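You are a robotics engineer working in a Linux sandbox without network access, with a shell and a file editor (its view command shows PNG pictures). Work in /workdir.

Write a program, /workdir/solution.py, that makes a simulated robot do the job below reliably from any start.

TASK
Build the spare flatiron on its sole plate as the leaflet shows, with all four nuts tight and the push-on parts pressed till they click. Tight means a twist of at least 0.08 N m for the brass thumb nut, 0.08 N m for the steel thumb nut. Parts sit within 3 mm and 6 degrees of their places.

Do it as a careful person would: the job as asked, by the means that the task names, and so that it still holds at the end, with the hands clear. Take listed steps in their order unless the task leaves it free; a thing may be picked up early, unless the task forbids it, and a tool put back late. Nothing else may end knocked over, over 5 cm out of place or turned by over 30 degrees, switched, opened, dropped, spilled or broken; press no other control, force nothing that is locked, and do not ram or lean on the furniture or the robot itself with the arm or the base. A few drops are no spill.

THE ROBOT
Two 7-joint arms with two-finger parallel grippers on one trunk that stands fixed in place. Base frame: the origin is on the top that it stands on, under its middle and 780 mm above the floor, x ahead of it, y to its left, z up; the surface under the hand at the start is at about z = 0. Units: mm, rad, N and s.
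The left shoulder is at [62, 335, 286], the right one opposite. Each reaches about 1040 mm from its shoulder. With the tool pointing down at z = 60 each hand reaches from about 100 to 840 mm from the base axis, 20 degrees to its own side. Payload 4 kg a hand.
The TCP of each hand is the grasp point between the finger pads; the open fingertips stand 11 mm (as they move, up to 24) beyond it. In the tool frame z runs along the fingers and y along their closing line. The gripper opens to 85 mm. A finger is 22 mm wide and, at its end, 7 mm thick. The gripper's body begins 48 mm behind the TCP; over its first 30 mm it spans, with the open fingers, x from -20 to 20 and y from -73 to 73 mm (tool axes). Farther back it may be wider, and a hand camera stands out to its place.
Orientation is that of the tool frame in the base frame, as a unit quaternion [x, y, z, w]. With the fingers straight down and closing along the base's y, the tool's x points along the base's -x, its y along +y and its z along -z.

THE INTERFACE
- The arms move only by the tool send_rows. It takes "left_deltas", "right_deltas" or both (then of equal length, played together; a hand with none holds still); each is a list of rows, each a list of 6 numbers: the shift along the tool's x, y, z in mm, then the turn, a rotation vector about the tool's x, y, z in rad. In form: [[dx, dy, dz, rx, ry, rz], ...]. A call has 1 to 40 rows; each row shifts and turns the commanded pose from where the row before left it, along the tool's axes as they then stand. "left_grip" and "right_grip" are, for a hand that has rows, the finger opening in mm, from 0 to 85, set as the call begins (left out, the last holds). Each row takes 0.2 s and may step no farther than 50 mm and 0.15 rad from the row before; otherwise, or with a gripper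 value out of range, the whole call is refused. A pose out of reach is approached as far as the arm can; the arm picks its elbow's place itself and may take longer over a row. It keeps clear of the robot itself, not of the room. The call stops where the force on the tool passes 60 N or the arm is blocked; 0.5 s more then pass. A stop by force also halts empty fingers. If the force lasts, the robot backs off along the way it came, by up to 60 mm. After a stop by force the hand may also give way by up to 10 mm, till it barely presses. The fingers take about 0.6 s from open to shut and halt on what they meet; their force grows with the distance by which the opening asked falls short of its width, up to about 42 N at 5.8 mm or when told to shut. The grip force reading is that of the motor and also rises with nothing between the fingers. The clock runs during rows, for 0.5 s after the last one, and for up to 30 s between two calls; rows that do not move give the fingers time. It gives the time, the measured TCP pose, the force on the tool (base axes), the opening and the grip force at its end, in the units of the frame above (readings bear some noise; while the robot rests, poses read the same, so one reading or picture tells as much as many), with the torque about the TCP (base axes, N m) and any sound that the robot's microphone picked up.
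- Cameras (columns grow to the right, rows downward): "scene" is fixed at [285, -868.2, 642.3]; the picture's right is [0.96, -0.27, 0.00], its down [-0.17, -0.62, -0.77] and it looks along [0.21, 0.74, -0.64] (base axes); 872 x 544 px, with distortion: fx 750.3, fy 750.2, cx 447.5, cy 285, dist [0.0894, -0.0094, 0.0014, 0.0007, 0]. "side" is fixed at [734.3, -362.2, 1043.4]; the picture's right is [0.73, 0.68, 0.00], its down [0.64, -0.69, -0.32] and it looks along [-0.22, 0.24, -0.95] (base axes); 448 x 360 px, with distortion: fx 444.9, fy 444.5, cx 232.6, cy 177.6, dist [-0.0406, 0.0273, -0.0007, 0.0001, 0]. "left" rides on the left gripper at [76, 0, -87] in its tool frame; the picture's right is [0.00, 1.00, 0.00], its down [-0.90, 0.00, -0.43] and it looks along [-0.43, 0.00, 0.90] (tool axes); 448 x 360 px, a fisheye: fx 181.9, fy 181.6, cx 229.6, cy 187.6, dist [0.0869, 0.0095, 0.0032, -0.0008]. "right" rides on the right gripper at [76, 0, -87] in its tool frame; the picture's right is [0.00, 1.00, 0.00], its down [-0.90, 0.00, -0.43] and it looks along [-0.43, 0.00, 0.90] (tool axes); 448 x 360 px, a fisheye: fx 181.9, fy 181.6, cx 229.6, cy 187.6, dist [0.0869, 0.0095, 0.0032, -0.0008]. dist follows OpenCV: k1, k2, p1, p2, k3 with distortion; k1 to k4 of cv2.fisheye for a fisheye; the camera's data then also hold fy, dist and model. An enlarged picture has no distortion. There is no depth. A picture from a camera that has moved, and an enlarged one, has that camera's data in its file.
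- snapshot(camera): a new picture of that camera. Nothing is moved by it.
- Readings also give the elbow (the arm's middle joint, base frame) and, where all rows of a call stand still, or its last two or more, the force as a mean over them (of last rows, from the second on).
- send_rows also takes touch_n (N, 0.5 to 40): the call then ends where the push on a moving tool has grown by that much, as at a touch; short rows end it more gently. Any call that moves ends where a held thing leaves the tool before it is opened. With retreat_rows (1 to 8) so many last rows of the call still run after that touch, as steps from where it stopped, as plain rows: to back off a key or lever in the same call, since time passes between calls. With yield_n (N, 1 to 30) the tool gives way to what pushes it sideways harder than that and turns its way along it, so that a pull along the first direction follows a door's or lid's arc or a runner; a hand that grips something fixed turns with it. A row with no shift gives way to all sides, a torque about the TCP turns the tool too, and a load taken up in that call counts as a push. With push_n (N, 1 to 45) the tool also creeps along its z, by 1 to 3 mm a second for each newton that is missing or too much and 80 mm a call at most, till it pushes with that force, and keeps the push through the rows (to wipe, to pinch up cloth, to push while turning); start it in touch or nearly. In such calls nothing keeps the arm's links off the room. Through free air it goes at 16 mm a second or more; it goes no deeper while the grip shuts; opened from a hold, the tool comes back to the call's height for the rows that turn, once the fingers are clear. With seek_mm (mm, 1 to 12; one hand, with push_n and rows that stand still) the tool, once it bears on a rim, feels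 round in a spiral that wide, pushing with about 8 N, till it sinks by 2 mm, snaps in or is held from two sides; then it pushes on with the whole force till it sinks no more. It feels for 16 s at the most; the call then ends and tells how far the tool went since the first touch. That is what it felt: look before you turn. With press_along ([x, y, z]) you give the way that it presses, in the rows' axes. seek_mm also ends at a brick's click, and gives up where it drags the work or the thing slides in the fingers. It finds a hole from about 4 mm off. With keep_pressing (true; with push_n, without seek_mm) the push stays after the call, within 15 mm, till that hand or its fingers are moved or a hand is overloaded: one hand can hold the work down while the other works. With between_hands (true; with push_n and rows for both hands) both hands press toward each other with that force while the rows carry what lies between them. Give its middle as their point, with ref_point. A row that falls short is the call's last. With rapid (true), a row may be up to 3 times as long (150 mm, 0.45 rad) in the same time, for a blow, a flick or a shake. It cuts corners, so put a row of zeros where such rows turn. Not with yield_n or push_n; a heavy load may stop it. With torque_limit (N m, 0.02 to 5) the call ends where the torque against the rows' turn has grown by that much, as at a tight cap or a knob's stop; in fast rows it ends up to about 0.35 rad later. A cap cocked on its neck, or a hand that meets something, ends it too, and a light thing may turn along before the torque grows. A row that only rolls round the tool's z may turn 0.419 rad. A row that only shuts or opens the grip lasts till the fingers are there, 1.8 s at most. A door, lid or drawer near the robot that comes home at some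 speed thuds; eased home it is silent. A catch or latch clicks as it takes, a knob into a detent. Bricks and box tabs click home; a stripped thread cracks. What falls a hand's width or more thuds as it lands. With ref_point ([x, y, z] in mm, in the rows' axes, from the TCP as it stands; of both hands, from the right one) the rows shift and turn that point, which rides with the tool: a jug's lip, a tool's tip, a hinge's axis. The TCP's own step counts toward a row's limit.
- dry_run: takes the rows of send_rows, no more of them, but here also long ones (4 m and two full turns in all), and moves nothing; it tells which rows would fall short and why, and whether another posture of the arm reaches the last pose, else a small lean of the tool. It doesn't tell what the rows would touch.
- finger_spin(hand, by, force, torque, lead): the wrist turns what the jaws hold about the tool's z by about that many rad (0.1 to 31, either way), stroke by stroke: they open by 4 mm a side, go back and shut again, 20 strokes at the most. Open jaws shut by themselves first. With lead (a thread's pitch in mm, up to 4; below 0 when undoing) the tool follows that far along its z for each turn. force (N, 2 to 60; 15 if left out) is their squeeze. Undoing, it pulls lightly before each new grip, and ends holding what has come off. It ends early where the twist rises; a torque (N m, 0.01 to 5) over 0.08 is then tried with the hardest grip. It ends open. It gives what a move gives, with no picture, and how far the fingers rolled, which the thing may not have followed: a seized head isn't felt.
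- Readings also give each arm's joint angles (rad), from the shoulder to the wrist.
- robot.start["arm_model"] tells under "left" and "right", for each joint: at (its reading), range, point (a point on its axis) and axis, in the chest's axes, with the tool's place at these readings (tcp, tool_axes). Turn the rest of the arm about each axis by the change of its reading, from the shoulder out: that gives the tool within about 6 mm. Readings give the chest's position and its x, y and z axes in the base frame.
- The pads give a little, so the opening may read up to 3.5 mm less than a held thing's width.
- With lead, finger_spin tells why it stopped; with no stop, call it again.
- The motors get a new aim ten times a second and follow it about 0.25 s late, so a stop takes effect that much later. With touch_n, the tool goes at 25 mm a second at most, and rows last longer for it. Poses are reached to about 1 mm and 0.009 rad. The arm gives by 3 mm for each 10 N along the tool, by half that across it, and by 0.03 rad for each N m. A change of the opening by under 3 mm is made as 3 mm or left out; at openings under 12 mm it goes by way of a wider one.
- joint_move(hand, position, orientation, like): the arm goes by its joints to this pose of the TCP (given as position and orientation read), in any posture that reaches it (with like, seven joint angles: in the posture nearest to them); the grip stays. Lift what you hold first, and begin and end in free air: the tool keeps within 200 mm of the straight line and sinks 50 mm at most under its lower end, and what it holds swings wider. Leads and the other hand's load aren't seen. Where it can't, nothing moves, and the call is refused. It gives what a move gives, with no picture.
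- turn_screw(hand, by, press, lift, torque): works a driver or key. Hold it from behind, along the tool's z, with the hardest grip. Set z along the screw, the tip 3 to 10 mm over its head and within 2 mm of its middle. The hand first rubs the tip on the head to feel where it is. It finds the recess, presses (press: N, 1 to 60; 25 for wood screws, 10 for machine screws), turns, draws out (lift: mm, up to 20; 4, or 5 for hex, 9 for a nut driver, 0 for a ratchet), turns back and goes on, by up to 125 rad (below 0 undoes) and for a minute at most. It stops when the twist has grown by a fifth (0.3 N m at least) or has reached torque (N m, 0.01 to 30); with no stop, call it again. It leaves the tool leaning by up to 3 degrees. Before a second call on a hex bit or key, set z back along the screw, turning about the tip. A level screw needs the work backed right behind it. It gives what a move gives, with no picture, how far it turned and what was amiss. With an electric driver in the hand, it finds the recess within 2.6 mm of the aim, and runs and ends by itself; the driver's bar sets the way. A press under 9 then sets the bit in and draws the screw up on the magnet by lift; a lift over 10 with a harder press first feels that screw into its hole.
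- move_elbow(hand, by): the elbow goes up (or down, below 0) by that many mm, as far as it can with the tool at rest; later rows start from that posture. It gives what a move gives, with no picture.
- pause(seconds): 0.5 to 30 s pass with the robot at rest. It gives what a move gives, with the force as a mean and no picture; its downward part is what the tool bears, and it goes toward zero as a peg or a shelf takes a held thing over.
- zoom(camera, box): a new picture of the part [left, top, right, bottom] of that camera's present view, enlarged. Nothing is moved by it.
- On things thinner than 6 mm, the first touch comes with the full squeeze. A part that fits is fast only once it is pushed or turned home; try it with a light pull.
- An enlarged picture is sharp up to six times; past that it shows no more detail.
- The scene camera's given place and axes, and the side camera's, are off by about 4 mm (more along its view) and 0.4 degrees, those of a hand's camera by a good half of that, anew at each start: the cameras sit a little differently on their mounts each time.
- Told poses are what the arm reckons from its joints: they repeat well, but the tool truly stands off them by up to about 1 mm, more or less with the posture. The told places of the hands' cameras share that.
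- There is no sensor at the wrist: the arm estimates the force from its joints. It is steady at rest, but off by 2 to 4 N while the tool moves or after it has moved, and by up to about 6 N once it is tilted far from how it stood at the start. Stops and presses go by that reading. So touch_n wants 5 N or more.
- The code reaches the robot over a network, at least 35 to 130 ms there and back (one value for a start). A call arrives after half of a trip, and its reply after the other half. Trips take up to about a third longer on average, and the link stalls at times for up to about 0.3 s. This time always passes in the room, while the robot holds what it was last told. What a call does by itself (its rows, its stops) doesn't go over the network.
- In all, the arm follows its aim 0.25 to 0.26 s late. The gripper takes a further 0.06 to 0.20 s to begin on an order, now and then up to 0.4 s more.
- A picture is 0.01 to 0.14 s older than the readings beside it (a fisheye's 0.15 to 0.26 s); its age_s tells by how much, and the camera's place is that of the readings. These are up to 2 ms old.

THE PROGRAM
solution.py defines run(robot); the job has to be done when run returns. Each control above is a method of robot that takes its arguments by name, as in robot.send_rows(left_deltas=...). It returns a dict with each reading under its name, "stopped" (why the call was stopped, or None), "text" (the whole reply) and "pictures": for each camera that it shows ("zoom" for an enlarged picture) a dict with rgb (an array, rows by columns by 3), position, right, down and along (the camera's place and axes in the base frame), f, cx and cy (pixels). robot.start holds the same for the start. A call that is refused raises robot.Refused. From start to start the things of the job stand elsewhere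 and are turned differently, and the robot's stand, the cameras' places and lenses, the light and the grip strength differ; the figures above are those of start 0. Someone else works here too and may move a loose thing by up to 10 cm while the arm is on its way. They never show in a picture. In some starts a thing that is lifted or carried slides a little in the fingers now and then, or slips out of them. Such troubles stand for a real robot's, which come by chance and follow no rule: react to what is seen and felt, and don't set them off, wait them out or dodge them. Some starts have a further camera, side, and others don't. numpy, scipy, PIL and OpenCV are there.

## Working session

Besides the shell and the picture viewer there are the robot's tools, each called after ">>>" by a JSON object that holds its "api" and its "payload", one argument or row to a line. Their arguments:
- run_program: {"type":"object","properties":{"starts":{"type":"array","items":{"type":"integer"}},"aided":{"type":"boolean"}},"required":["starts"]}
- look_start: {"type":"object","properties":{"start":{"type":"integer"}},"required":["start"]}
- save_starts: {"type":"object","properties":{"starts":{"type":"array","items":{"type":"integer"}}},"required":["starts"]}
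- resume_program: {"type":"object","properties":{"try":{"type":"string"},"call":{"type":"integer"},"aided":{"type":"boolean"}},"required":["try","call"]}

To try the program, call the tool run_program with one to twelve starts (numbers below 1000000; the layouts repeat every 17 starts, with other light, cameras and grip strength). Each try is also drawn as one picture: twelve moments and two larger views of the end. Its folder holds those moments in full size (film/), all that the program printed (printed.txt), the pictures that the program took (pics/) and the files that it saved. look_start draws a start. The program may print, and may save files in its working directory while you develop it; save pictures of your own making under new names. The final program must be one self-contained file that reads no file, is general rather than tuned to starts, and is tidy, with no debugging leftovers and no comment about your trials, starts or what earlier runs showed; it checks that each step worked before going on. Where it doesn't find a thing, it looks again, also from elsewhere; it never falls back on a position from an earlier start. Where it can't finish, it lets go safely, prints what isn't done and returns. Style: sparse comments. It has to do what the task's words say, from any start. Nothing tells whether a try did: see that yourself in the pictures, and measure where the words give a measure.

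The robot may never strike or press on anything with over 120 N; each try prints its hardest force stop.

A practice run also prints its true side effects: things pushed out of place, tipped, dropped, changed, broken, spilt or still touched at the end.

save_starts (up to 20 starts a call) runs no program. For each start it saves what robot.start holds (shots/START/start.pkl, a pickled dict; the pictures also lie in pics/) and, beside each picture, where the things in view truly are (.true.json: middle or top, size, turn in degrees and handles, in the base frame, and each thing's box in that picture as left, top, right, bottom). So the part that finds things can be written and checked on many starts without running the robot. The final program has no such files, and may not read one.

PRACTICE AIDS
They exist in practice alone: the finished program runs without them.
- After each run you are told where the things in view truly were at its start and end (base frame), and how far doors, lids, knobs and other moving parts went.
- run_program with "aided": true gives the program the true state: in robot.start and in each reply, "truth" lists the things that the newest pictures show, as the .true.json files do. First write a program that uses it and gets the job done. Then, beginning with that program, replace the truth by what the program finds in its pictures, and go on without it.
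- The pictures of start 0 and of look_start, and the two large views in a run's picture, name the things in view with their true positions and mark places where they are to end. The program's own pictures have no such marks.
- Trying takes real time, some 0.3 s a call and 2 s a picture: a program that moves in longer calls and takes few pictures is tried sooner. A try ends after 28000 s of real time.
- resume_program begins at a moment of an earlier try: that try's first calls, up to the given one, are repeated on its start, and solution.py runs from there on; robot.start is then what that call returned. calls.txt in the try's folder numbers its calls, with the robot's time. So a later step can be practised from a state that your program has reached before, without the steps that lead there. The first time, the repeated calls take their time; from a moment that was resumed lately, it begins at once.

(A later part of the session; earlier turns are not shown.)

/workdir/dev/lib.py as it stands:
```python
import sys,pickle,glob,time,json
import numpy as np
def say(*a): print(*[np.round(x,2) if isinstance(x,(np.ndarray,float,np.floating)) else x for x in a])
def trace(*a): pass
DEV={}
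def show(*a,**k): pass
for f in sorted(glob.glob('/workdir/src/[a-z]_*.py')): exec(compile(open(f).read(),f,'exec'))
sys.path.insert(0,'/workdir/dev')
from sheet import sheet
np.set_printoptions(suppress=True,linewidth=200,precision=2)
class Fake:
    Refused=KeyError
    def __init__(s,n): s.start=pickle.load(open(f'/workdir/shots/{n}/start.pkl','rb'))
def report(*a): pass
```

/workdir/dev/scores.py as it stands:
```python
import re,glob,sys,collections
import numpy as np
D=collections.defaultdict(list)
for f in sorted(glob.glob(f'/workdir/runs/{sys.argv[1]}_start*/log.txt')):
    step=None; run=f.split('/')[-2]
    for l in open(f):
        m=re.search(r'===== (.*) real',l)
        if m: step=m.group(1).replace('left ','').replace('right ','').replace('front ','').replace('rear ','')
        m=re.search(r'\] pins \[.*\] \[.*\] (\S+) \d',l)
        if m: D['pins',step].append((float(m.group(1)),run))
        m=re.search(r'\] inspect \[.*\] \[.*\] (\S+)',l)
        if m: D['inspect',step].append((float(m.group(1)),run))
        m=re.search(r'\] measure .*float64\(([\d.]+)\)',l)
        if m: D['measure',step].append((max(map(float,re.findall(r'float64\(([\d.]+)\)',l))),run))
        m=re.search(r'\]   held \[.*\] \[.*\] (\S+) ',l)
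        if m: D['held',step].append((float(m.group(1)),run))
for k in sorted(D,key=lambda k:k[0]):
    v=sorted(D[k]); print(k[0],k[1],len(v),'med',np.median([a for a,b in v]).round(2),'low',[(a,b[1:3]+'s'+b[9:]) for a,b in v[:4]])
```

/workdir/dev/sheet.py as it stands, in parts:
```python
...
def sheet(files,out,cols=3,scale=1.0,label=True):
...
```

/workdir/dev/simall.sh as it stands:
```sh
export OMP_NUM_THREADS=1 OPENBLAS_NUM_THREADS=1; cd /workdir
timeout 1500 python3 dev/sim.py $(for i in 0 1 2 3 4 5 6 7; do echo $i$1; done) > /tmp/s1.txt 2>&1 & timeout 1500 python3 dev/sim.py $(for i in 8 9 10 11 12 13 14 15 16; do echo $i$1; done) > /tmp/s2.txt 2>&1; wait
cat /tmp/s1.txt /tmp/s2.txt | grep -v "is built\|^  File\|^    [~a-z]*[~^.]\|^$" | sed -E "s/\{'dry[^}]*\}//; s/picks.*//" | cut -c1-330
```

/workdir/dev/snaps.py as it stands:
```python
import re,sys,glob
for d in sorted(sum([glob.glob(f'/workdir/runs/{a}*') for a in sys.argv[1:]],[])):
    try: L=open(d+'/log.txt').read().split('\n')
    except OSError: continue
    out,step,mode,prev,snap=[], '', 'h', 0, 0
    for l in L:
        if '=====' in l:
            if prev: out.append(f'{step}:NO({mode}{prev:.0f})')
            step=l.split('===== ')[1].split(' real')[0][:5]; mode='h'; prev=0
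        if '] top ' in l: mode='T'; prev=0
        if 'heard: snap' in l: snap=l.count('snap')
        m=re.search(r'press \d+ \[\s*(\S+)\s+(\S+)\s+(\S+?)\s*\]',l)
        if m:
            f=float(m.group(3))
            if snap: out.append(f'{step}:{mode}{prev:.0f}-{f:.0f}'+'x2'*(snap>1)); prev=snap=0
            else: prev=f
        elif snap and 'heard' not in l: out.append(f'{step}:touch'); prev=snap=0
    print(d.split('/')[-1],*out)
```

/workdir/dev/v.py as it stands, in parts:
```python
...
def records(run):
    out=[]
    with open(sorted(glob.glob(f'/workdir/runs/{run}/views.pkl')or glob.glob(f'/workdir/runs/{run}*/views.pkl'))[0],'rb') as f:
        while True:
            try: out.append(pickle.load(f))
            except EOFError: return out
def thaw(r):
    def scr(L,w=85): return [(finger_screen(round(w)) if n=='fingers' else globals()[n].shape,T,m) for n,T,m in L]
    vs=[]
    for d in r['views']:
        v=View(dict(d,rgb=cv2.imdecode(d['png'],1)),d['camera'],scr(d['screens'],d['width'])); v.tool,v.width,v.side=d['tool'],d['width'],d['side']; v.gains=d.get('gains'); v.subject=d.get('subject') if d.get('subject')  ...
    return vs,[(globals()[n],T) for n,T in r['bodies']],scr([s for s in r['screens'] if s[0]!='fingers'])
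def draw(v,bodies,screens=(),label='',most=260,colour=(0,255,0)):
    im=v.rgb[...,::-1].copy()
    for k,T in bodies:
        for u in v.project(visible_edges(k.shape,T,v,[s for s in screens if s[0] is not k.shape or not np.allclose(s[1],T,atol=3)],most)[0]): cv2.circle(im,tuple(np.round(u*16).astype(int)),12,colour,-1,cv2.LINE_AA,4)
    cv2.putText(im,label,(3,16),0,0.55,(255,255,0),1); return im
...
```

```bash
cd /workdir && export OMP_NUM_THREADS=1 OPENBLAS_NUM_THREADS=1; python3 dev/snaps.py 025; python3 dev/scores.py 025; for f in runs/025_*/; do echo -n "$(basename $f) "; grep -h "\] nut " $f/log.txt | awk '{printf "%s%s ",$4,($5=="True"?"*":"")}'; echo " $(grep -c leant $f/log.txt) leant; $(grep -o 'heard: [a-z, ]*' $f/log.txt | sort | uniq -c | tr '\n' ' ')"; done; cat runs/025_start46/printed.txt
```

```text
025_start46 spind:h10-22 fuse:touch knob:h9-22 handl:T26-36 bulb:T22-32 sleev:h11-24 cap:h9-20
025_start47 spind:h10-22 fuse:T16-25 knob:h11-20 handl:h10-20 bulb:T11-21 sleev:h10-20 cap:T22-31
025_start48 spind:h9-22 fuse:T15-24 knob:T23-35 handl:h11-21 bulb:h10-21 sleev:h11-24 cap:h10-21
025_start49 spind:T14-24 fuse:h10-18 knob:h9-21 handl:h9-21 bulb:h8-18 sleev:h10-22 cap:h9-20
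025_start50 spind:T14-24 fuse:h11-19 knob:h9-21 handl:h10-22 bulb:T23-31 sleev:h11-22 cap:h9-20
025_start51 spind:h10-22 fuse:h10-18 knob:T25-36 handl:h11-22 bulb:h8-18 sleev:h11-22 cap:h8-18
025_start52 spind:h10-21 fuse:h10-15 knob:h10-18 handl:h9-21 bulb:T22-32 sleev:h11-21 cap:h9-19
025_start53 spind:h10-23 fuse:h10-19 knob:T13-25 handl:T28-38 bulb:h10-20 sleev:h11-21 cap:h10-20
025_start54 spind:T24-37 fuse:h11-16 knob:T25-37 handl:h10-23 bulb:T23-33 sleev:h12-17 cap:h10-17
025_start55 spind:T14-25 fuse:T17-28 knob:h11-22 handl:h12-18 bulb:T22-30 sleev:T13-24 cap:h10-20
025_start56 spind:h10-22 fuse:h12-19 knob:h9-20 handl:T14-26 bulb:T22-32 sleev:h11-22 cap:h8-18
025_start57 spind:T13-26 fuse:h11-19
held element 24 med 0.87 low [(0.85, '25s56'), (0.85, '25s56'), (0.86, '25s48'), (0.86, '25s48')]
held plate 24 med 0.87 low [(0.83, '25s56'), (0.83, '25s56'), (0.84, '25s53'), (0.84, '25s53')]
held brass nut 62 med 0.87 low [(0.77, '25s52'), (0.78, '25s47'), (0.81, '25s50'), (0.81, '25s54')]
held spacer 24 med 0.75 low [(0.61, '25s53'), (0.63, '25s50'), (0.63, '25s53'), (0.63, '25s56')]
held thermostat 32 med 0.86 low [(0.62, '25s52'), (0.62, '25s57'), (0.63, '25s57'), (0.82, '25s52')]
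held spindle 30 med 0.75 low [(0.65, '25s56'), (0.68, '25s57'), (0.7, '25s57'), (0.72, '25s56')]
held block 28 med 0.76 low [(0.72, '25s50'), (0.73, '25s49'), (0.73, '25s49'), (0.73, '25s52')]
held fuse 28 med 0.76 low [(0.58, '25s57'), (0.6, '25s51'), (0.61, '25s52'), (0.65, '25s55')]
held cover 36 med 0.7 low [(0.5, '25s52'), (0.6, '25s52'), (0.6, '25s52'), (0.61, '25s52')]
held deck 22 med 0.86 low [(0.85, '25s56'), (0.85, '25s56'), (0.86, '25s48'), (0.86, '25s48')]
held steel nut 56 med 0.86 low [(0.75, '25s48'), (0.76, '25s48'), (0.78, '25s52'), (0.81, '25s52')]
held knob 22 med 0.79 low [(0.72, '25s56'), (0.73, '25s56'), (0.74, '25s47'), (0.75, '25s53')]
held handle 58 med 0.77 low [(0.39, '25s52'), (0.53, '25s52'), (0.55, '25s52'), (0.6, '25s46')]
held bulb 32 med 0.73 low [(0.63, '25s52'), (0.64, '25s52'), (0.65, '25s48'), (0.66, '25s49')]
held sleeve 30 med 0.8 low [(0.32, '25s47'), (0.34, '25s47'), (0.39, '25s46'), (0.42, '25s51')]
held cap 26 med 0.86 low [(0.69, '25s56'), (0.7, '25s54'), (0.76, '25s50'), (0.76, '25s51')]
inspect element 12 med 0.88 low [(0.76, '25s46'), (0.83, '25s57'), (0.84, '25s51'), (0.86, '25s52')]
inspect plate 12 med 0.85 low [(0.7, '25s48'), (0.76, '25s57'), (0.78, '25s53'), (0.82, '25s52')]
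inspect brass nut 73 med 0.77 low [(0.7, '25s52'), (0.72, '25s48'), (0.73, '25s46'), (0.73, '25s51')]
inspect spacer 12 med 0.84 low [(0.81, '25s47'), (0.82, '25s52'), (0.83, '25s50'), (0.83, '25s54')]
inspect thermostat 12 med 0.89 low [(0.78, '25s53'), (0.85, '25s51'), (0.86, '25s48'), (0.87, '25s52')]
inspect spindle 17 med 0.88 low [(0.4, '25s57'), (0.68, '25s49'), (0.82, '25s52'), (0.86, '25s54')]
inspect block 12 med 0.74 low [(0.7, '25s53'), (0.71, '25s46'), (0.71, '25s49'), (0.74, '25s48')]
inspect fuse 16 med 0.89 low [(0.72, '25s55'), (0.78, '25s55'), (0.84, '25s46'), (0.84, '25s56')]
inspect cover 12 med 0.7 low [(0.33, '25s57'), (0.65, '25s52'), (0.66, '25s46'), (0.68, '25s48')]
inspect deck 11 med 0.89 low [(0.86, '25s51'), (0.86, '25s56'), (0.87, '25s48'), (0.87, '25s54')]
inspect steel nut 70 med 0.79 low [(0.73, '25s55'), (0.75, '25s46'), (0.75, '25s56'), (0.76, '25s48')]
inspect knob 15 med 0.85 low [(0.76, '25s56'), (0.8, '25s53'), (0.81, '25s49'), (0.81, '25s54')]
inspect handle 14 med 0.78 low [(0.67, '25s51'), (0.7, '25s56'), (0.71, '25s56'), (0.72, '25s50')]
inspect bulb 18 med 0.9 low [(0.69, '25s55'), (0.83, '25s52'), (0.85, '25s46'), (0.86, '25s46')]
inspect sleeve 12 med 0.78 low [(0.76, '25s55'), (0.77, '25s46'), (0.77, '25s52'), (0.77, '25s54')]
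inspect cap 12 med 0.9 low [(0.83, '25s55'), (0.87, '25s52'), (0.88, '25s51'), (0.89, '25s47')]
measure element 12 med 0.9 low [(0.85, '25s57'), (0.87, '25s50'), (0.89, '25s53'), (0.89, '25s55')]
measure plate 12 med 0.9 low [(0.83, '25s57'), (0.87, '25s48'), (0.87, '25s55'), (0.89, '25s53')]
measure brass nut 32 med 0.83 low [(0.18, '25s50'), (0.77, '25s51'), (0.77, '25s53'), (0.79, '25s51')]
measure spacer 13 med 0.85 low [(0.07, '25s57'), (0.83, '25s48'), (0.84, '25s49'), (0.84, '25s50')]
measure thermostat 18 med 0.86 low [(0.17, '25s54'), (0.77, '25s57'), (0.81, '25s49'), (0.81, '25s51')]
measure spindle 15 med 0.77 low [(0.73, '25s57'), (0.76, '25s46'), (0.76, '25s49'), (0.77, '25s48')]
measure block 14 med 0.76 low [(0.7, '25s48'), (0.7, '25s56'), (0.72, '25s56'), (0.73, '25s54')]
measure fuse 15 med 0.83 low [(0.73, '25s46'), (0.73, '25s52'), (0.73, '25s54'), (0.74, '25s47')]
measure cover 14 med 0.7 low [(0.65, '25s57'), (0.66, '25s53'), (0.67, '25s47'), (0.67, '25s48')]
measure deck 11 med 0.91 low [(0.89, '25s48'), (0.89, '25s51'), (0.9, '25s50'), (0.91, '25s47')]
measure steel nut 27 med 0.81 low [(0.72, '25s53'), (0.75, '25s49'), (0.78, '25s46'), (0.78, '25s47')]
measure knob 11 med 0.83 low [(0.8, '25s48'), (0.81, '25s55'), (0.81, '25s56'), (0.82, '25s49')]
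measure handle 28 med 0.84 low [(0.73, '25s52'), (0.76, '25s46'), (0.76, '25s46'), (0.76, '25s53')]
measure bulb 18 med 0.71 low [(0.09, '25s55'), (0.61, '25s49'), (0.64, '25s46'), (0.64, '25s52')]
measure sleeve 16 med 0.8 low [(0.76, '25s46'), (0.77, '25s47'), (0.77, '25s53'), (0.78, '25s56')]
measure cap 13 med 0.85 low [(0.81, '25s51'), (0.82, '25s54'), (0.83, '25s48'), (0.84, '25s46')]
pins element 12 med 0.84 low [(0.69, '25s57'), (0.76, '25s48'), (0.77, '25s56'), (0.8, '25s50')]
pins plate 12 med 0.82 low [(0.74, '25s57'), (0.77, '25s52'), (0.78, '25s51'), (0.81, '25s49')]
pins brass nut 24 med 0.84 low [(0.78, '25s54'), (0.8, '25s47'), (0.8, '25s53'), (0.81, '25s50')]
pins spacer 12 med 0.73 low [(0.66, '25s55'), (0.69, '25s54'), (0.71, '25s46'), (0.72, '25s47')]
pins thermostat 12 med 0.74 low [(0.72, '25s51'), (0.72, '25s54'), (0.73, '25s46'), (0.73, '25s47')]
pins spindle 12 med 0.78 low [(0.73, '25s57'), (0.74, '25s51'), (0.77, '25s46'), (0.77, '25s52')]
pins block 12 med 0.79 low [(0.61, '25s51'), (0.74, '25s47'), (0.75, '25s53'), (0.78, '25s49')]
pins fuse 12 med 0.84 low [(0.63, '25s51'), (0.82, '25s56'), (0.83, '25s49'), (0.83, '25s54')]
pins cover 16 med 0.78 low [(0.62, '25s57'), (0.7, '25s57'), (0.71, '25s52'), (0.73, '25s52')]
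pins deck 11 med 0.75 low [(0.67, '25s52'), (0.68, '25s49'), (0.71, '25s55'), (0.73, '25s54')]
pins steel nut 23 med 0.71 low [(0.6, '25s47'), (0.62, '25s55'), (0.65, '25s48'), (0.66, '25s53')]
pins knob 11 med 0.84 low [(0.8, '25s52'), (0.81, '25s51'), (0.82, '25s46'), (0.82, '25s47')]
pins handle 12 med 0.94 low [(0.85, '25s55'), (0.91, '25s47'), (0.91, '25s52'), (0.92, '25s51')]
pins bulb 11 med 0.83 low [(0.74, '25s52'), (0.76, '25s47'), (0.8, '25s51'), (0.81, '25s49')]
pins sleeve 11 med 0.84 low [(0.7, '25s52'), (0.74, '25s56'), (0.81, '25s49'), (0.83, '25s47')]
pins cap 11 med 0.72 low [(0.47, '25s47'), (0.66, '25s52'), (0.66, '25s55'), (0.68, '25s53')]
025_start46 -0.25 -0.41* 0.5 0.77* -0.21 0.36* -0.28 0.22*  0 leant;       7 heard: snap 
025_start47 0.61 0.17* 1.03 1.15* 2.02 1.43 1.96* 0.9 1.25* 0.92 0.87*  0 leant;       7 heard: snap 
025_start48 -0.9 0.22* 0.34 0.5* 1.89 -0.15 0.38* -0.07 0.16*  0 leant;       7 heard: snap 
025_start49 0.9 0.19* 0.97 1.56* 0.44 0.45* 0.46 -0.19*  0 leant;       7 heard: snap 
025_start50 0.5 0.33* 0.54 -0.33* 0.17 0.02* 0.53 -0.12*  0 leant;       7 heard: snap 
025_start51 -0.07 -0.84* 0.95 -0.01* 0.48 0.56* 0.27 -0.23*  0 leant;       7 heard: snap 
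025_start52 1.87 0.74 1.42* 1.12 0.68* 0.04 0.29* -0.24 -0.06*  0 leant;       7 heard: snap 
025_start53 0.32 0.87* 0.08 0.27* 0.55 0.3* 0.04 0.06*  0 leant;       7 heard: snap 
025_start54 -0.82 -0.5* 0.22 0.84* -0.57 -0.43* -1.48 -0.62*  0 leant;       7 heard: snap 
025_start55 -0.43 -0.2* 0.52 0.78* 1.25 0.65* 0.75 0.85*  0 leant;       7 heard: snap 
025_start56 0.31 -0.07* 0.43 0.82* 0.19 -0.01* 0.04 0.29*  0 leant;       7 heard: snap 
025_start57 0.33 0.32* 0.29 0.71*  0 leant;       2 heard: snap 
18 built []
```

```bash
cd /workdir && export OMP_NUM_THREADS=1 OPENBLAS_NUM_THREADS=1 && cat > dev/ends.py <<'E'
exec(open('/workdir/dev/v.py').read().split("if __name__")[0])
ims=[]
for f in sorted(glob.glob(f'/workdir/runs/{sys.argv[1]}_*/views.pkl')):
    run=f.split('/')[-2]
    for r in records(run):
        if r['tag']=='end': ims+=[draw(v,[],[],run) for v in thaw(r)[0]]
sheet(ims,'/workdir/pics/s.png',6,0.6)
E
python3 dev/ends.py 025
```

```text
(no output)
```

View /workdir/pics/s.png

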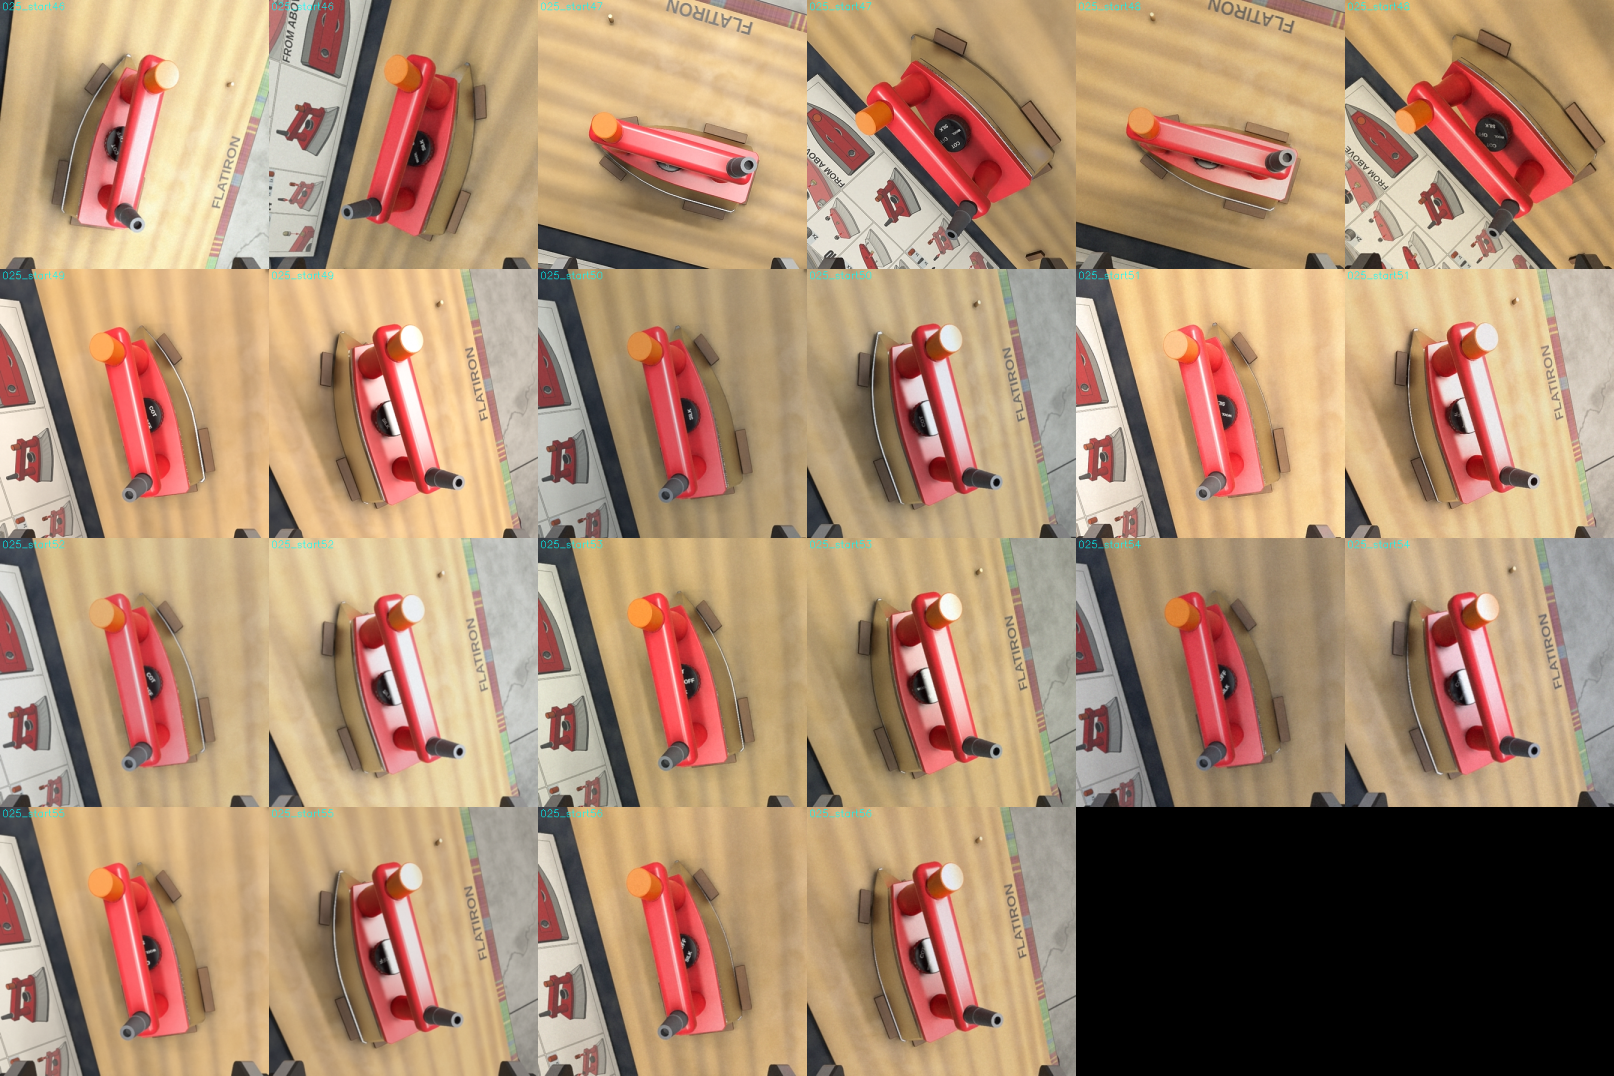

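```bash
cd /workdir && (export OMP_NUM_THREADS=1 OPENBLAS_NUM_THREADS=1; bash dev/simall.sh > /tmp/sim_a.txt 2>&1 &) ; sed -n '1,250p' src/f_find.py
```

```text
# Colours as they show when the board's wood shows as given here, and how far their lightness strays.
PAINTS = {'wood': (0.815, 0.66, 0.485, 0.3), 'red': (0.97, 0.32, 0.35, 0.4), 'brass': (0.69, 0.54, 0.2, 0.5),
          'yellow': (0.87, 0.72, 0.27, 0.4), 'brown': (0.55, 0.39, 0.31, 0.35), 'beige': (0.85, 0.77, 0.59, 0.35),
          'white': (0.95, 0.93, 0.85, 0.3), 'metal': (0.64, 0.62, 0.58, 0.6), 'black': (0.26, 0.255, 0.25, 0.55),
          'green': (0.34, 0.54, 0.33, 0.5), 'blue': (0.3, 0.47, 0.8, 0.45), 'orange': (0.93, 0.5, 0.18, 0.4),
          'grey': (0.52, 0.51, 0.51, 0.35)}
GONE, POSSIBLE, LIKELY = 0.4, 0.47, 0.56


def likeness(tints, colour):
    light, *hue = tint(PAINTS[colour][:3])
    share = np.clip(tints[..., 1:] @ hue / (np.dot(hue, hue) + 1e-6), 0.6, 1.3)
    off = np.square(tints[..., 1:] - share[..., None] * hue).sum(-1) / (0.13 + 0.1 * np.linalg.norm(hue)) ** 2
    return 1 / (1 + off + np.square((tints[..., 0] - light) / PAINTS[colour][3]) / 2)


def balance(views, board):
    """Gains that bring the board's wood to its known colour."""
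    points = carry(board, np.mgrid[-360:361:8, -150:151:8, 0:1].reshape(3, -1).T)
    seen = np.vstack([view.pick(view.rgb, view.project(points))[view.inside(view.project(points))] for view in views])
    return PAINTS['wood'][:3] / np.median(seen[woody(seen[None])[0]], 0)


def woody(rgb):
    hue, saturation, _ = cv2.split(cv2.cvtColor(rgb.astype(np.float32) / 255, cv2.COLOR_RGB2HSV))
    return (hue > 20) & (hue < 55) & (saturation > 0.25) & (saturation < 0.7)


def skin_in_sight(shape, eye):
    skin = shape.skin
    k = np.flatnonzero(np.sum(unit(eye - skin[:, :3]) * skin[:, 3:], 1) > 0.4)
    return k[~shape.blocks(skin[k, :3], eye) & (shape.colours[k] != '')]


def colour_match(shape, T, views, screens=()):
    """How like its colours the shape's skin looks, each point in the view that suits it best."""
    best = np.full(len(shape.skin), np.nan)
    for view in views:
        k = skin_in_sight(shape, carry(inv(T), view.eye))
        k = k[view.shows(carry(T, shape.skin[k, :3]), screens)]
        for colour in set(shape.colours[k]):
            same = k[shape.colours[k] == colour]
            best[same] = np.fmax(best[same], likeness(view.tints(carry(T, shape.skin[same, :3])), colour))
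    return float(np.nanmean(best)) if np.isfinite(best).any() else 0.0


@lru_cache(None)
def rests(kind):
    """The turns in which a part lies steadily on something level."""
    if kind.large and kind is not HANDLE:
        return [np.eye(3)]
    corners = kind.shape.corners - kind.shape.skin[:, :3].mean(0)
    downs = np.unique(ConvexHull(corners).equations[:, :3].round(3), axis=0)
    if kind.turns == 0:
        downs = np.c_[np.hypot(*downs[:, :2].T), 0 * downs[:, 0], downs[:, 2]]
    found = []
    for down in sorted(unit(downs), key=lambda d: (corners @ d).max()):
        R = swing(down, -Z)
        ways = (0, np.pi) if kind.turns == 0 else HEADINGS[::3]
        nearby = unit([(t * np.cos(a), t * np.sin(a), -1) for a in ways for t in (0.15, 0.3)]) @ R
        if (corners @ nearby.T).max(0).min() > (corners @ down).max() and all(angle(R[2], F[2]) > 0.4 for F in found):
            found.append(R)
    return found


def at_rest(kind, R):
    """The nearest way for the part to rest on something level."""
    ups = [F[2] for F in rests(kind)]
    if kind.turns == 0:
        ups = [turn(Z, heading(R[2])) @ [np.hypot(*up[:2]), 0, up[2]] for up in ups]
    return swing(R @ max(ups, key=lambda up: up @ R[2]), Z) @ R


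def resting(kind, R, place):
    """The pose with this turn that has the part's middle over the place and its underside on it."""
    return pose(R, np.r_[place[:2] - (R @ kind.middle)[:2], place[2] - (kind.shape.corners @ R[2]).min()])


def flipped(kind, T):
    return T @ pose(turn(X, np.pi), (0, 0, kind.size[2]))


class Stencil:
    """The level edges and the skin of a resting part as seen from above, round a point well inside its colour."""

    def __init__(self, kind, R, leaning):
        self.R, self.leaning = R, leaning
        shape, eye = kind.shape, kind.middle + 1e4 * R[2]
        k = shape.contour(eye)
        edges = shape.edges[k[np.abs(shape.edges[k, 3:6] @ R[2]) < 0.5]]
        points = edges[:, :3] @ R.T
        chosen = well_spread(points[:, :2], 36)
        k = skin_in_sight(shape, eye)
        self.colour = max(set(shape.colours[k]), key=list(shape.colours[k]).count)
        skin = shape.skin[k[shape.colours[k] == self.colour], :3] @ R.T
        inner = np.linalg.norm(skin[:, None, :2] - points[:, :2], axis=-1).min(1)
        anchor = skin[np.argmax(np.minimum(inner, 8) - 0.05 * np.linalg.norm(skin - skin.mean(0), axis=1))]
        self.origin = np.r_[anchor[:2], (shape.corners @ R[2]).min()]
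        self.height = anchor[2] - self.origin[2]
        self.points, self.skin = points[chosen] - self.origin, thinned(skin, 12) - self.origin
        self.ways = heading((edges[chosen, 3:6] @ R.T).T) + np.pi / 2
        along = np.cos(self.ways - np.angle(np.exp(2j * self.ways).sum()) / 2) ** 2
        self.shares = np.c_[along / along.sum(), (1 - along) / (1 - along).sum()]
        self.span = np.linalg.norm(self.points[:, :2], axis=1).max()
        self.round = kind.turns == 0 and abs(R[2, 2]) > 0.99


@lru_cache(None)
def stencils(kind):
    found = [Stencil(kind, R, False) for R in rests(kind)]
    for flat in found[:3 if kind.turns == 0 else 1]:
        axes = (Y,) if flat.round else (Y, -Y) if kind.turns == 0 else (Y, -Y, X, -X)
        found += [Stencil(kind, turn(axis, min(0.42, 9 / kind.radius)) @ flat.R, True) for axis in axes]
    return found


class Sweep:
    """Edge directions and the least glaring colour that the views show, at each point of a grid over the board."""

    def __init__(self, views, screens, frame, low, high, cell):
        self.frame, self.low, self.cell = frame, np.array(low, float), np.array([cell, cell, 2 * cell])
        xs, ys, zs = (np.arange(a, b, s) for a, b, s in zip(low, high, self.cell))
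        self.plane = np.stack(np.meshgrid(xs, ys, [0.0], indexing='ij'), -1)[:, :, 0]
        size = len(zs), len(xs), len(ys)
        self.edges, count = np.zeros(size + (2,), np.float32), np.zeros(size + (1,), np.uint8)
        self.tints = np.full(size + (3,), 9, np.float16)
        for view in views:
            image = tint(cv2.GaussianBlur(view.rgb * view.gains, (0, 0), cell / view.grain(view.subject) / 2.7))
            for k, z in enumerate(zs):
                i, j = 8 * np.argwhere(view.inside(view.project(carry(frame, self.plane[::8, ::8] + z * Z)))).T
                if len(i) < 4:
                    continue
                box = k, slice(max(0, i.min() - 8), i.max() + 8), slice(max(0, j.min() - 8), j.max() + 8)
                uv = view.project(carry(frame, self.plane[box[1:]] + z * Z))
                tints = view.pick(image, uv)
                seen = view.inside(uv)[..., None] & (view.pick(view.mask(screens, frame[2, 3] + z), uv) == 0)
                gx, gy = (cv2.Sobel(tints, -1, a, b, scale=1 / 8) for a, b in ((0, 1), (1, 0)))
                xx, yy, xy = (cv2.GaussianBlur(g.sum(-1), (0, 0), 0.7) for g in (gx * gx, gy * gy, gx * gy))
                self.edges[box] += seen * np.stack([xx - yy, 2 * xy], -1) / (xx + yy + 0.04 ** 2)[..., None]
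                count[box] += seen
                self.tints[box] = np.where(seen & (tints[..., :1] < self.tints[box][..., :1]), tints, self.tints[box])
        for edges, n in zip(self.edges, count):
            edges /= np.maximum(n, 1.5)

    def floors(self, bodies):
        """For each cell, the layer at which the table or the bodies on it end."""
        floor = np.zeros(self.plane.shape[:2], np.uint8)
        for body in bodies:
            for piece in body.shape.pieces(inv(self.frame) @ body.pose):
                piece = (piece - self.low) / self.cell
                mask = cv2.fillConvexPoly(0 * floor, cv2.convexHull(piece[:, 1::-1].round().astype(np.int32)), 1)
                floor = np.maximum(floor, mask * np.uint8(np.clip(round(piece[:, 2].max()), 0, 255)))
        return floor

    def heights(self, floor, point, radius):
        """The heights at which a part of this size may rest at the point."""
        middle = (carry(inv(self.frame), point) - self.low)[:2] / self.cell[0]
        low, high = (np.clip(middle + d / self.cell[0], 0, np.subtract(floor.shape, 1)).astype(int) for d in (-radius, radius))
        layers = [int(k) for k, _ in Counter(floor[low[0]:high[0] + 1, low[1]:high[1] + 1].ravel()).most_common(2)]
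        return self.frame[2, 3] + self.low[2] + self.cell[2] * np.unique(layers + [np.mean(layers)])

    def scores(self, stencil, paint, cells, yaw):
        """How well the stencil fits at each cell, by its colour and its edges in their weaker direction."""
        strides = np.array([paint.shape[2], 1, paint[0].size])
        edge, skin = (cells[:, None] + np.round(p @ turn(Z, -yaw) / self.cell).astype(int) @ strides
                      for p in (stencil.points, stencil.skin))
        ways = np.c_[np.cos(2 * (stencil.ways + yaw)), np.sin(2 * (stencil.ways + yaw))]
        ways = (ways[..., None] * stencil.shares[:, None]).reshape(-1, 2).astype(np.float32)
        outline = self.edges.reshape(-1, 2).take(edge, 0, mode='clip').reshape(len(cells), -1) @ ways
        return outline.min(1) * (0.2 + paint.take(skin, mode='clip').mean(1))

    def hopeful(self, stencil, paint, floor, allowed):
        """The cells in which the stencil could rest and where its colour and edges of several directions show."""
        window = (2 * int(0.7 * stencil.span / self.cell[0]) + 1,) * 2
        low, high = (grow(floor, np.ones(window)) for grow in (cv2.erode, cv2.dilate))
        cells, hopes = [], []
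        for k in range(min(high.max() + 1, len(paint))):
            free = (k >= low) & (k <= low + 1) & (high > low + 1) if stencil.leaning else (k == floor) | (k == high)
            top = min(k + int(round(stencil.height / self.cell[2])), len(paint) - 1)
            edges = self.edges[top]
            busy = cv2.blur(np.hypot(*edges.T).T, window) - np.hypot(*cv2.blur(edges, window).T).T
            hope = paint[top] * busy * (free & allowed)
            cells.append(np.flatnonzero(hope > 0.01) + k * floor.size)
            hopes.append(hope[hope > 0.01])
        most = 6000 if stencil.leaning else 100000 if stencil.round else 20000
        return np.concatenate(cells)[np.argsort(-np.concatenate(hopes))[:most]]

    def find(self, kind, floor, allowed):
        """The likeliest poses of such a part, resting on the floor or leaning on its steps."""
        found, colour, paint = [], None, np.zeros(self.tints.shape[:3], np.float32)
        for stencil in stencils(kind):
            if stencil.colour != colour:
                colour = stencil.colour
                for layer, tints in zip(paint, self.tints):
                    layer[:] = likeness(tints.astype(np.float32), colour)
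            n = 1 if stencil.round else int(np.pi * stencil.span / self.cell[0] / 1.2)
            cells = self.hopeful(stencil, paint, floor, allowed)
            if not len(cells):
                continue
            scores = np.block([[self.scores(stencil, paint, some, a * 2 * np.pi / n)
                                for some in np.array_split(cells, len(cells) // 10000 + 1)] for a in range(n)])
            places = np.transpose(np.unravel_index(cells, paint.shape))[:, [1, 2, 0]] * self.cell + self.low
            for _ in range(6):
                a, k = np.unravel_index(scores.argmax(), scores.shape)
                T = self.frame @ pose(turn(Z, a * 2 * np.pi / n), places[k]) @ pose(stencil.R, -stencil.origin)
                found.append((scores[a, k], T))
                scores[:, np.linalg.norm(places[:, :2] - places[k, :2], axis=1) < stencil.span] = -1
        poses = []
        for score, T in sorted(found, key=lambda f: -f[0]):
            twins = sum(np.linalg.norm((carry(T, kind.middle) - carry(F, kind.middle))[:2]) < 0.6 * kind.radius for F in poses)
            if score > 0.15 and twins < 2 + 2 * kind.large:
                poses.append(T)
        return poses[:8 if kind.large else 22]


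def overlap(a, b):
    """The share of either body that lies inside the other."""
    if np.linalg.norm(a.middle - b.middle) > a.kind.radius + b.kind.radius:
        return 0.0
    shares = []
    for p, q in ((a, b), (b, a)):
        skin = thinned(p.shape.skin, 200)
        shares.append(np.mean(q.shape.distance(carry(inv(q.pose) @ p.pose, skin[:, :3] - 1.5 * skin[:, 3:])) < 0))
    return max(shares)


def judged(kind, T, views, screens):
    """The body at this pose, rated by its edges in their weakest direction, the contrast across them and its colours."""
    body, rows = Body(kind, T), [np.zeros((0, 6))]
    for view in views:
        points, normals, _, weight, worth = edge_gaps(kind.shape, T, [view], 0.8, screens)
        if len(points):
            step = np.square(view.tints(points + 1.2 * normals) - view.tints(points - 1.2 * normals)).sum(1)
            rows.append(np.c_[normals, weight, worth, step / (step + 0.15 ** 2)])
    normals, (weight, worth, contrast) = np.vstack(rows)[:, :3], np.vstack(rows)[:, 3:].T
    if len(worth) > 10:
        whole, borne = ((normals.T * w) @ normals + 0.02 * w.sum() * np.eye(3) for w in (worth, worth * weight))
        weakest = np.linalg.eigvals(np.linalg.solve(whole, borne)).real.min()
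        colour, lean = colour_match(kind.shape, T, views, screens), angle(at_rest(kind, T[:3, :3])[2], T[2, :3])
        sunk = -min(shape.distance(carry(inv(F) @ T, thinned(kind.shape.corners, 80))).min() for shape, F, _ in screens)
        body.score = 0.4 * weakest + 0.25 * colour + 0.35 * np.average(contrast, weights=worth) - 0.1 * min(lean, 0.4) - 0.03 * np.clip(sunk - 1.2, 0, 5)
        body.evidence = body.score + 0.3 * worth @ weight / worth.sum() + 0.06 * np.log(worth.sum() / len(views))
    return body


def showing(views, point, border):
    return [view for view in views if view.inside(view.project(point), border / view.grain(point))]
```

```bash
cd /workdir && sed -n '250,395p' src/f_find.py
```

```text
def upside_down(body, views):
    """Whether the socket shows at the other end than the pose has it; None if no view shows an end."""
    kind, votes = body.kind, []
    rim = Shape(0.3).mark(circle(kind.socket), 0, side=-1)
    for view in views:
        facing = unit(view.eye - body.middle) @ body.pose[:3, 2]
        T = flipped(kind, body.pose) if facing > 0 else body.pose
        if abs(facing) > 0.45 and view.shows(carry(T, rim.edges[:, :3])).mean() > 0.7:
            T = fit(kind.shape, T, [view], (1.5, 1, 0.7, 0.5), [1, 1, 1, 0.01, 0.01, 0.01])
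            votes.append(facing * (support(rim, T, [view]) - 0.35))
            say('  end', kind.name, facing, support(rim, T, [view]))  #dev
    return sum(votes) > 0 if votes else None


def refined(body, views, screens, floors, reach):
    """The pose that fits the pictures: resting level on one of the floors, unless they show the part leaning."""
    kind, lean = body.kind, min(0.2, 4 / body.kind.radius)
    reaches = [r for r in (6, 4.5, 3, 2, 1.5, 1, 0.7) if r <= reach]
    free = fit(kind.shape, body.pose, views, reaches, [3, 3, 2, lean, lean, 0.2], screens=screens)
    best = support(kind.shape, free, views, screens) - 0.06, free
    for T in (free, body.pose):
        R, middle = at_rest(kind, T[:3, :3]), carry(T, kind.middle)
        T = min((resting(kind, R, np.r_[middle[:2], z]) for z in floors), key=lambda L: abs(carry(L, kind.middle) - middle)[2])
        T = fit(kind.shape, T, views, reaches[-5:] + [0.5], [3, 3, 0.5, 1e-4, 1e-4, 0.2], screens=screens)
        best = max(best, (support(kind.shape, T, views, screens), T), key=lambda b: b[0])
    T = best[1]
    if kind.turns:
        return T
    R = swing(body.pose[:3, 2], T[:3, 2]) @ body.pose[:3, :3]
    return pose(R, carry(T, kind.middle) - R @ kind.middle)


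def refit(body, views, screens, pivot, spin):
    """How well an upright part fits the pictures, and its pose; if it is not where it was, it is sought round there."""
    lean, fits = 1e-4 + body.kind.droop / 2, []
    for k, offset in enumerate(ring([(0, 0), (0, 0), *circle(3.5, 8), *circle(7, 12)], 0)):
        reaches = (8, 6, 4, 3) * (k == 1) + (2.5, 2, 1.5, 1, 0.7, 0.5, 0.4)
        for droop in {0, body.kind.droop}:
            T = moved(body.pose @ pose(turn(Y, droop)), offset)
            T = fit(body.shape, T, views, reaches, [1.5, 1.5, 0.7, lean, lean, spin], screens=screens, pivot=pivot)
            fits.append((support(body.shape, T, views, screens) - 0.1 * (k > 0), T))
        if k and max(score for score, _ in fits) > 0.55:
            break
    return max(fits, key=lambda f: f[0])


def swayed(body, views, screens, foot):
    """How well a part that may lean about this point of its axis fits the pictures, and its pose."""
    leans = [np.eye(3)] + [turn(turn(Z, a) @ X, 0.12) for a in HEADINGS[::4]]
    fits = [fit(body.shape, body.pose @ pose(R, foot - R @ foot), views, (3, 2.5, 2, 1.5, 1, 0.7, 0.5, 0.5),
                [1.5, 1.5, 1.5, 0.06, 0.06, 1e-4], screens=screens, pivot=foot) for R in leans]
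    return max(((support(body.shape, T, views, screens), T) for T in fits), key=lambda f: f[0])


def turned_over(kind, place, views, heights):
    """The few poses, of all in which such a part can rest near the place, whose edges best meet the pictures'."""
    step, span = 0.9 + kind.radius / 25, 4 + 0.45 * kind.radius
    shifts = np.array([(x, y, z - heights[0]) for x in np.arange(-span, span, step) for y in np.arange(-span, span, step)
                       for z in heights if np.hypot(x, y) < span])
    slides, found = [(view.project(place + shifts) - view.project(place))[:, None] for view in views], []
    for stencil in [s for s in stencils(kind) if len(heights) > 1 or not s.leaning]:
        n = 1 if stencil.round else int(8 + 1.3 * kind.radius)
        for yaw in np.arange(n) * 2 * np.pi / n:
            T, score = resting(kind, turn(Z, yaw) @ stencil.R, np.r_[place[:2], heights[0]]), np.zeros(len(shifts))
            for view, slide in zip(views, slides):
                e = kind.shape.edges[kind.shape.contour(carry(inv(T), view.eye), 70)]
                points = carry(T, e[:, :3])
                score += view.agreement(points, e[:, 3:6] @ T[:3, :3].T, view.project(points) + slide, 0.45 * step).mean(1)
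            found.append((score.max(), moved(T, shifts[score.argmax()])))
    return [T for _, T in sorted(found, key=lambda f: -f[0])[:6 + len(heights)]]


def slid(body, views):
    """Of the poses to which the body could have slid, the one whose edges best meet the pictures'."""
    shifts, found = np.mgrid[-99:100:3, -99:100:3, 0:1].reshape(3, -1).T, []
    for yaw in np.linspace(-0.5, 0.5, 31):
        T, score = moved(body.pose, w=yaw * Z), np.zeros(len(shifts))
        for view in views:
            points, tangents, _ = visible_edges(body.shape, T, view, most=70)
            if len(points):
                uv = view.project(points + shifts[:, None])
                score += np.mean(view.agreement(points, tangents, uv, 1.4) * view.inside(uv), 1)
        found.append((score.max(), moved(T, shifts[score.argmax()])))
    return max(found, key=lambda f: f[0])[1]


def candidates(kind, poses, focus, views, screens, heights, most):
    """The best fits of such a part at the focus and at the likeliest places among these poses."""
    lean, found, places = min(0.2, 4 / kind.radius), [], []

    def tried(T):
        near, reaches = showing(views, carry(T, kind.middle), -kind.radius / 2), (6,) * kind.large + (3, 3, 2, 1.5, 1, 1)
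        return judged(kind, fit(kind.shape, T, near, reaches, [3, 3, 2, lean, lean, 0.2], screens=screens), near, screens)

    rough = sorted(map(tried, poses), key=lambda b: -b.score)
    for place in focus + [b.middle for b in rough if b.score > 0.4]:
        if len(places) < most + len(focus) and all(np.linalg.norm(place - p) > 0.6 * kind.radius for p in places):
            places.append(place)
            rivals = [b for b in rough if np.linalg.norm(b.middle - place) < 0.6 * kind.radius]
            if kind.large:
                poses = [b.pose @ pose(turn(Z, np.pi)) for b in rivals[:1]]
            else:
                poses = turned_over(kind, place, showing(views, place, 0)[:3], heights(place, kind.radius))
            found.append(max(rivals + [tried(T) for T in poses], key=lambda b: b.evidence))
    return found


def search(views, world, kinds, region, hints=(), focus=(), bar=LIKELY):
    """Finds parts of these kinds in a region of the board's frame; gives them and the runners-up.

    With a focus, the first kind is the one expected there.
    """
    board, found, leads, local = world.board, [], [], len(views) <= 2
    for large, cell, height in ((True, 3, 90), (False, 1.5, 45)):
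        others, options = [board] + world.bodies + found, []
        wanted = [kind for kind in kinds if kind.large == large and not (large and focus)]
        if not wanted:
            continue
        height += local * max(carry(inv(board.pose) @ b.pose, b.shape.corners)[:, 2].max() for b in others)
        screens = [(b.shape, b.pose, -1) for b in others]
        sweep = Sweep(views, screens, board.pose, (*region[0], -BOARD_THICKNESS), (*region[1], height), cell)
        floor, allowed = sweep.floors(others), local or large or sweep.floors(others[1:]) == 0
        most = 1 if focus else 2 if large else 4 if local else 7
        for kind in wanted:
            poses = sweep.find(kind, floor, allowed) + [b.pose for b in hints if b.kind is kind]
            options += candidates(kind, poses, list(focus), views, screens, partial(sweep.heights, floor), most)
        search.options = getattr(search, 'options', []) + options  #dev
        for body in sorted(options, key=lambda b: (b.score < bar, -b.evidence - 0.05 * len(focus) * (b.kind is kinds[0]))):
            clashes = [b for b in world.bodies + found + leads if overlap(body, b) > 0.1]
            if body.score < POSSIBLE or any(b in others or b.kind is body.kind for b in clashes):
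                continue
            if body.score < bar or any(b in clashes or large and b.kind is body.kind for b in found):
                leads.append(body)
            else:
                body.pose = refined(body, showing(views, body.middle, -body.kind.radius / 2), screens, world.floors, 2)
                found.append(body)
    return found, leads


def find_board(views):
    """The board's rough pose: the oblong of wood that has the sole plate in its place."""
    cell, half, corner = 4, 108, np.array([-400, -1000, BOARD_THICKNESS])
    grid = corner + cell * np.stack(np.mgrid[:450, :500, :1], -1)[:, :, 0]
    votes, count = np.zeros(grid.shape[:2], np.float32), 0
```

```bash
cd /workdir && while pgrep -f dev/sim.py >/dev/null; do sleep 10; done; cut -c1-230 /tmp/sim_a.txt | grep -v "^The iron"; grep -c "The iron is built" /tmp/sim_a.txt; grep -h -B3 -A3 "held.* 0\.3[0-9] " runs/025_start47/log.txt runs/025_start46/log.txt runs/025_start52/log.txt | grep -v views | cut -c1-200
```

```text
0 on 18 sim 1852s cpu 49s mem 139  hits 0 
1 on 18 sim 1789s cpu 47s mem 139  hits 0 
2 on 18 sim 1740s cpu 52s mem 139  hits 0 
3 on 18 sim 1799s cpu 50s mem 177  hits 0 
4 on 18 sim 1627s cpu 41s mem 177  hits 0 
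5 on 18 sim 1790s cpu 53s mem 177  hits 0 
6 on 18 sim 1794s cpu 56s mem 184  hits 0 
7 on 18 sim 1856s cpu 57s mem 184  hits 0 
8 on 18 sim 1812s cpu 45s mem 147  hits 0 
drag [0.   0.   0.21] [-21.21 -21.21  -0.49] [0. 0. 0.]
9 on 18 sim 1733s cpu 47s mem 147  hits 0 
10 on 18 sim 1713s cpu 45s mem 159  hits 0 
11 on 18 sim 1880s cpu 53s mem 212  hits 0 
12 on 18 sim 1645s cpu 43s mem 212  hits 0 
13 on 18 sim 1747s cpu 52s mem 212  hits 0 
14 on 18 sim 1760s cpu 48s mem 212  hits 0 
15 on 18 sim 1762s cpu 50s mem 212  hits 0 
16 on 18 sim 1710s cpu 50s mem 212  hits 0 
0
[1264 2285s] pins [-2.25  0.45 -1.06] [ 0.    0.   -0.19] 0.91 4
[1268 2288s]   held [0.03 0.08 0.11] [ 0.15  0.41 -0.06] 0.77 24.8
[1268 2288s]   held [0.01 0.08 0.13] [ 0.15  0.39 -0.07] 0.77 24.8
[1270 2291s] touch [-0.45  0.08  2.94] [ 1.5 -0.5  1.5]
[1271 2292s]   press 8 [-0.1 -0.1  2.8] [-0.51 -0.38 -2.64] [ 0.3  0.1 -0.3] 24.8 tips [ 0.19  0.11 -0.3 ]
--
[1401 2466s] plan False right w 16 tool [ 0.14  0.18 -0.97] tips 2.95 merit 6.38 lean 94.82 goal [ 0.    0.92  0.39  0.    0.39 -0.92]
[1406 2471s] grip 13.3 41.2 [1.4 1.9 0.3] [ 0.04 -0.42 -0.23]
[1410 2479s]   held [ 0.56 -0.02  0.3 ] [ 0.01 -0.37 -0.01] 0.32 13.3
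[1410 2479s]   held [-0.08 -0.05  0.74] [ 0.02 -5.39 -0.02] 0.34 13.3
[1412 2482s] put down [ 0.69 -0.05  1.68] [ 2.1 -0.6 -1. ]
[1421 2491s] close 2  cord_sleeve:78/t95 | leads cpu 303
--
[490 889s] pins [-0.34  0.17 -0.22] [ 0.    0.   -0.76] 0.73 2
[493 891s]   held [0.24 0.01 0.35] [0.   0.52 0.05] 0.85 18.0
[493 891s]   held [-0.05  0.01  0.75] [-0.    0.33  0.05] 0.85 18.0
[495 894s] touch [-0.39  0.34  0.13] [ 0.8 -0.4 -0.3]
[503 900s] inspect [-0.2   0.38  0.55] [-5.59  5.62  0.05] 0.9
--
[580 1032s] sight [array([  0., -55.,  -0.]), array([-55.,  -0.,  -0.])] [1. 1.] 29.63 18
[586 1039s] pins [-0.97 -0.95  0.92] [-0.   -0.    0.04] 0.79 2
[589 1042s]   held [ 0.38 -0.01  0.35] [ 0.09  0.7  -0.12] 0.74 42.0
[589 1042s]   held [ 0.15 -0.    0.7 ] [ 0.09  0.9  -0.13] 0.75 42.0
[591 1045s] touch [ 0.13 -0.2  -0.4 ] [-1.7  0.9  1.5]
--
[1240 2078s] plan False right w 16 tool [ 0.  0. -1.] tips -7.68 merit 6.38 lean 94.82 goal [-0. -1.  0. -0. -0. -1.]
[1245 2083s] grip 13.2 38.6 [ 0.5  2.2 -0.4] [-0.41 -0.49  0.31]
[1250 2094s]   held [-0.17 -0.04 -0.03] [ 0.   -0.11  0.01] 0.39 13.2
[1250 2094s]   held [-0.38 -0.38  0.29] [ 0.01 -0.42  0.2 ] 0.44 13.2
[1252 2097s] put down [-0.02  0.67 -1.41] [1.6 3.2 1.1]
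--
[1324 2185s] sight [array([-0.,  0.,  0.]), array([  0., -41., -45.])] [0.78 0.67] 16.11 18
[1332 2195s] pins [ 0.2  -0.83  0.53] [-0. -0. -0.] 0.83 2
[1335 2197s]   held [-0.48  0.04 -0.32] [0.   0.32 0.  ] 0.94 19.2
[1335 2197s]   held [-0.36  0.03 -0.48] [0.   0.38 0.01] 0.94 19.2
[1337 2201s] touch [0.27 0.16 0.54] [-0.4  0.2  3.1]
[1338 2202s]   press 8 [0.6 0.  4.4] [-0.48 -0.41 -2.64] [-0.5 -0.3 -0.2] 19.2 tips [-0.46 -0.28 -0.  ]
--
[1168 2108s] plan False right w 26.4 tool [ 0.54 -0.02 -0.84] tips 0.75 merit 6.97 lean 91.43 goal [-0.   -0.84 -0.54  0.    0.54 -0.84]
[1173 2116s] grip 26.9 42.3 [2.8 0.7 0.1] [-0.32  0.03 -0.  ]
[1179 2128s]   held [-0.03 -0.01  0.14] [ 0.07 -0.41  0.19] 0.39 26.9
[1179 2128s]   held [-0.24  0.    0.57] [ 0.9   2.49 -0.43] 0.53 26.9
[1181 2132s] put down [0.63 0.09 0.73] [ 0.8 -2.4  0.3]
--
[1360 2355s] plan False right w 17.2 tool [-0.04  0.03 -1.  ] tips 0.0 merit 4.57 lean 90.0 goal [ 1. -0.  0.  0.  0. -1.]
[1365 2360s] grip 16.8 43.4 [-1.5 -2.   1.6] [ 0.69 -0.37 -1.12]
[1368 2364s]   held [ 0.36 -0.25  0.14] [0.05 0.01 0.03] 0.63 16.8
[1368 2364s]   held [ 0.11 -0.27  0.56] [0.05 0.33 0.04] 0.64 16.8
[1370 2367s] put down [0.31 0.26 0.45] [-0.8 -1.5  2.5]
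[1381 2383s] close 2  bulb:64/t90 | leads cpu 325
```

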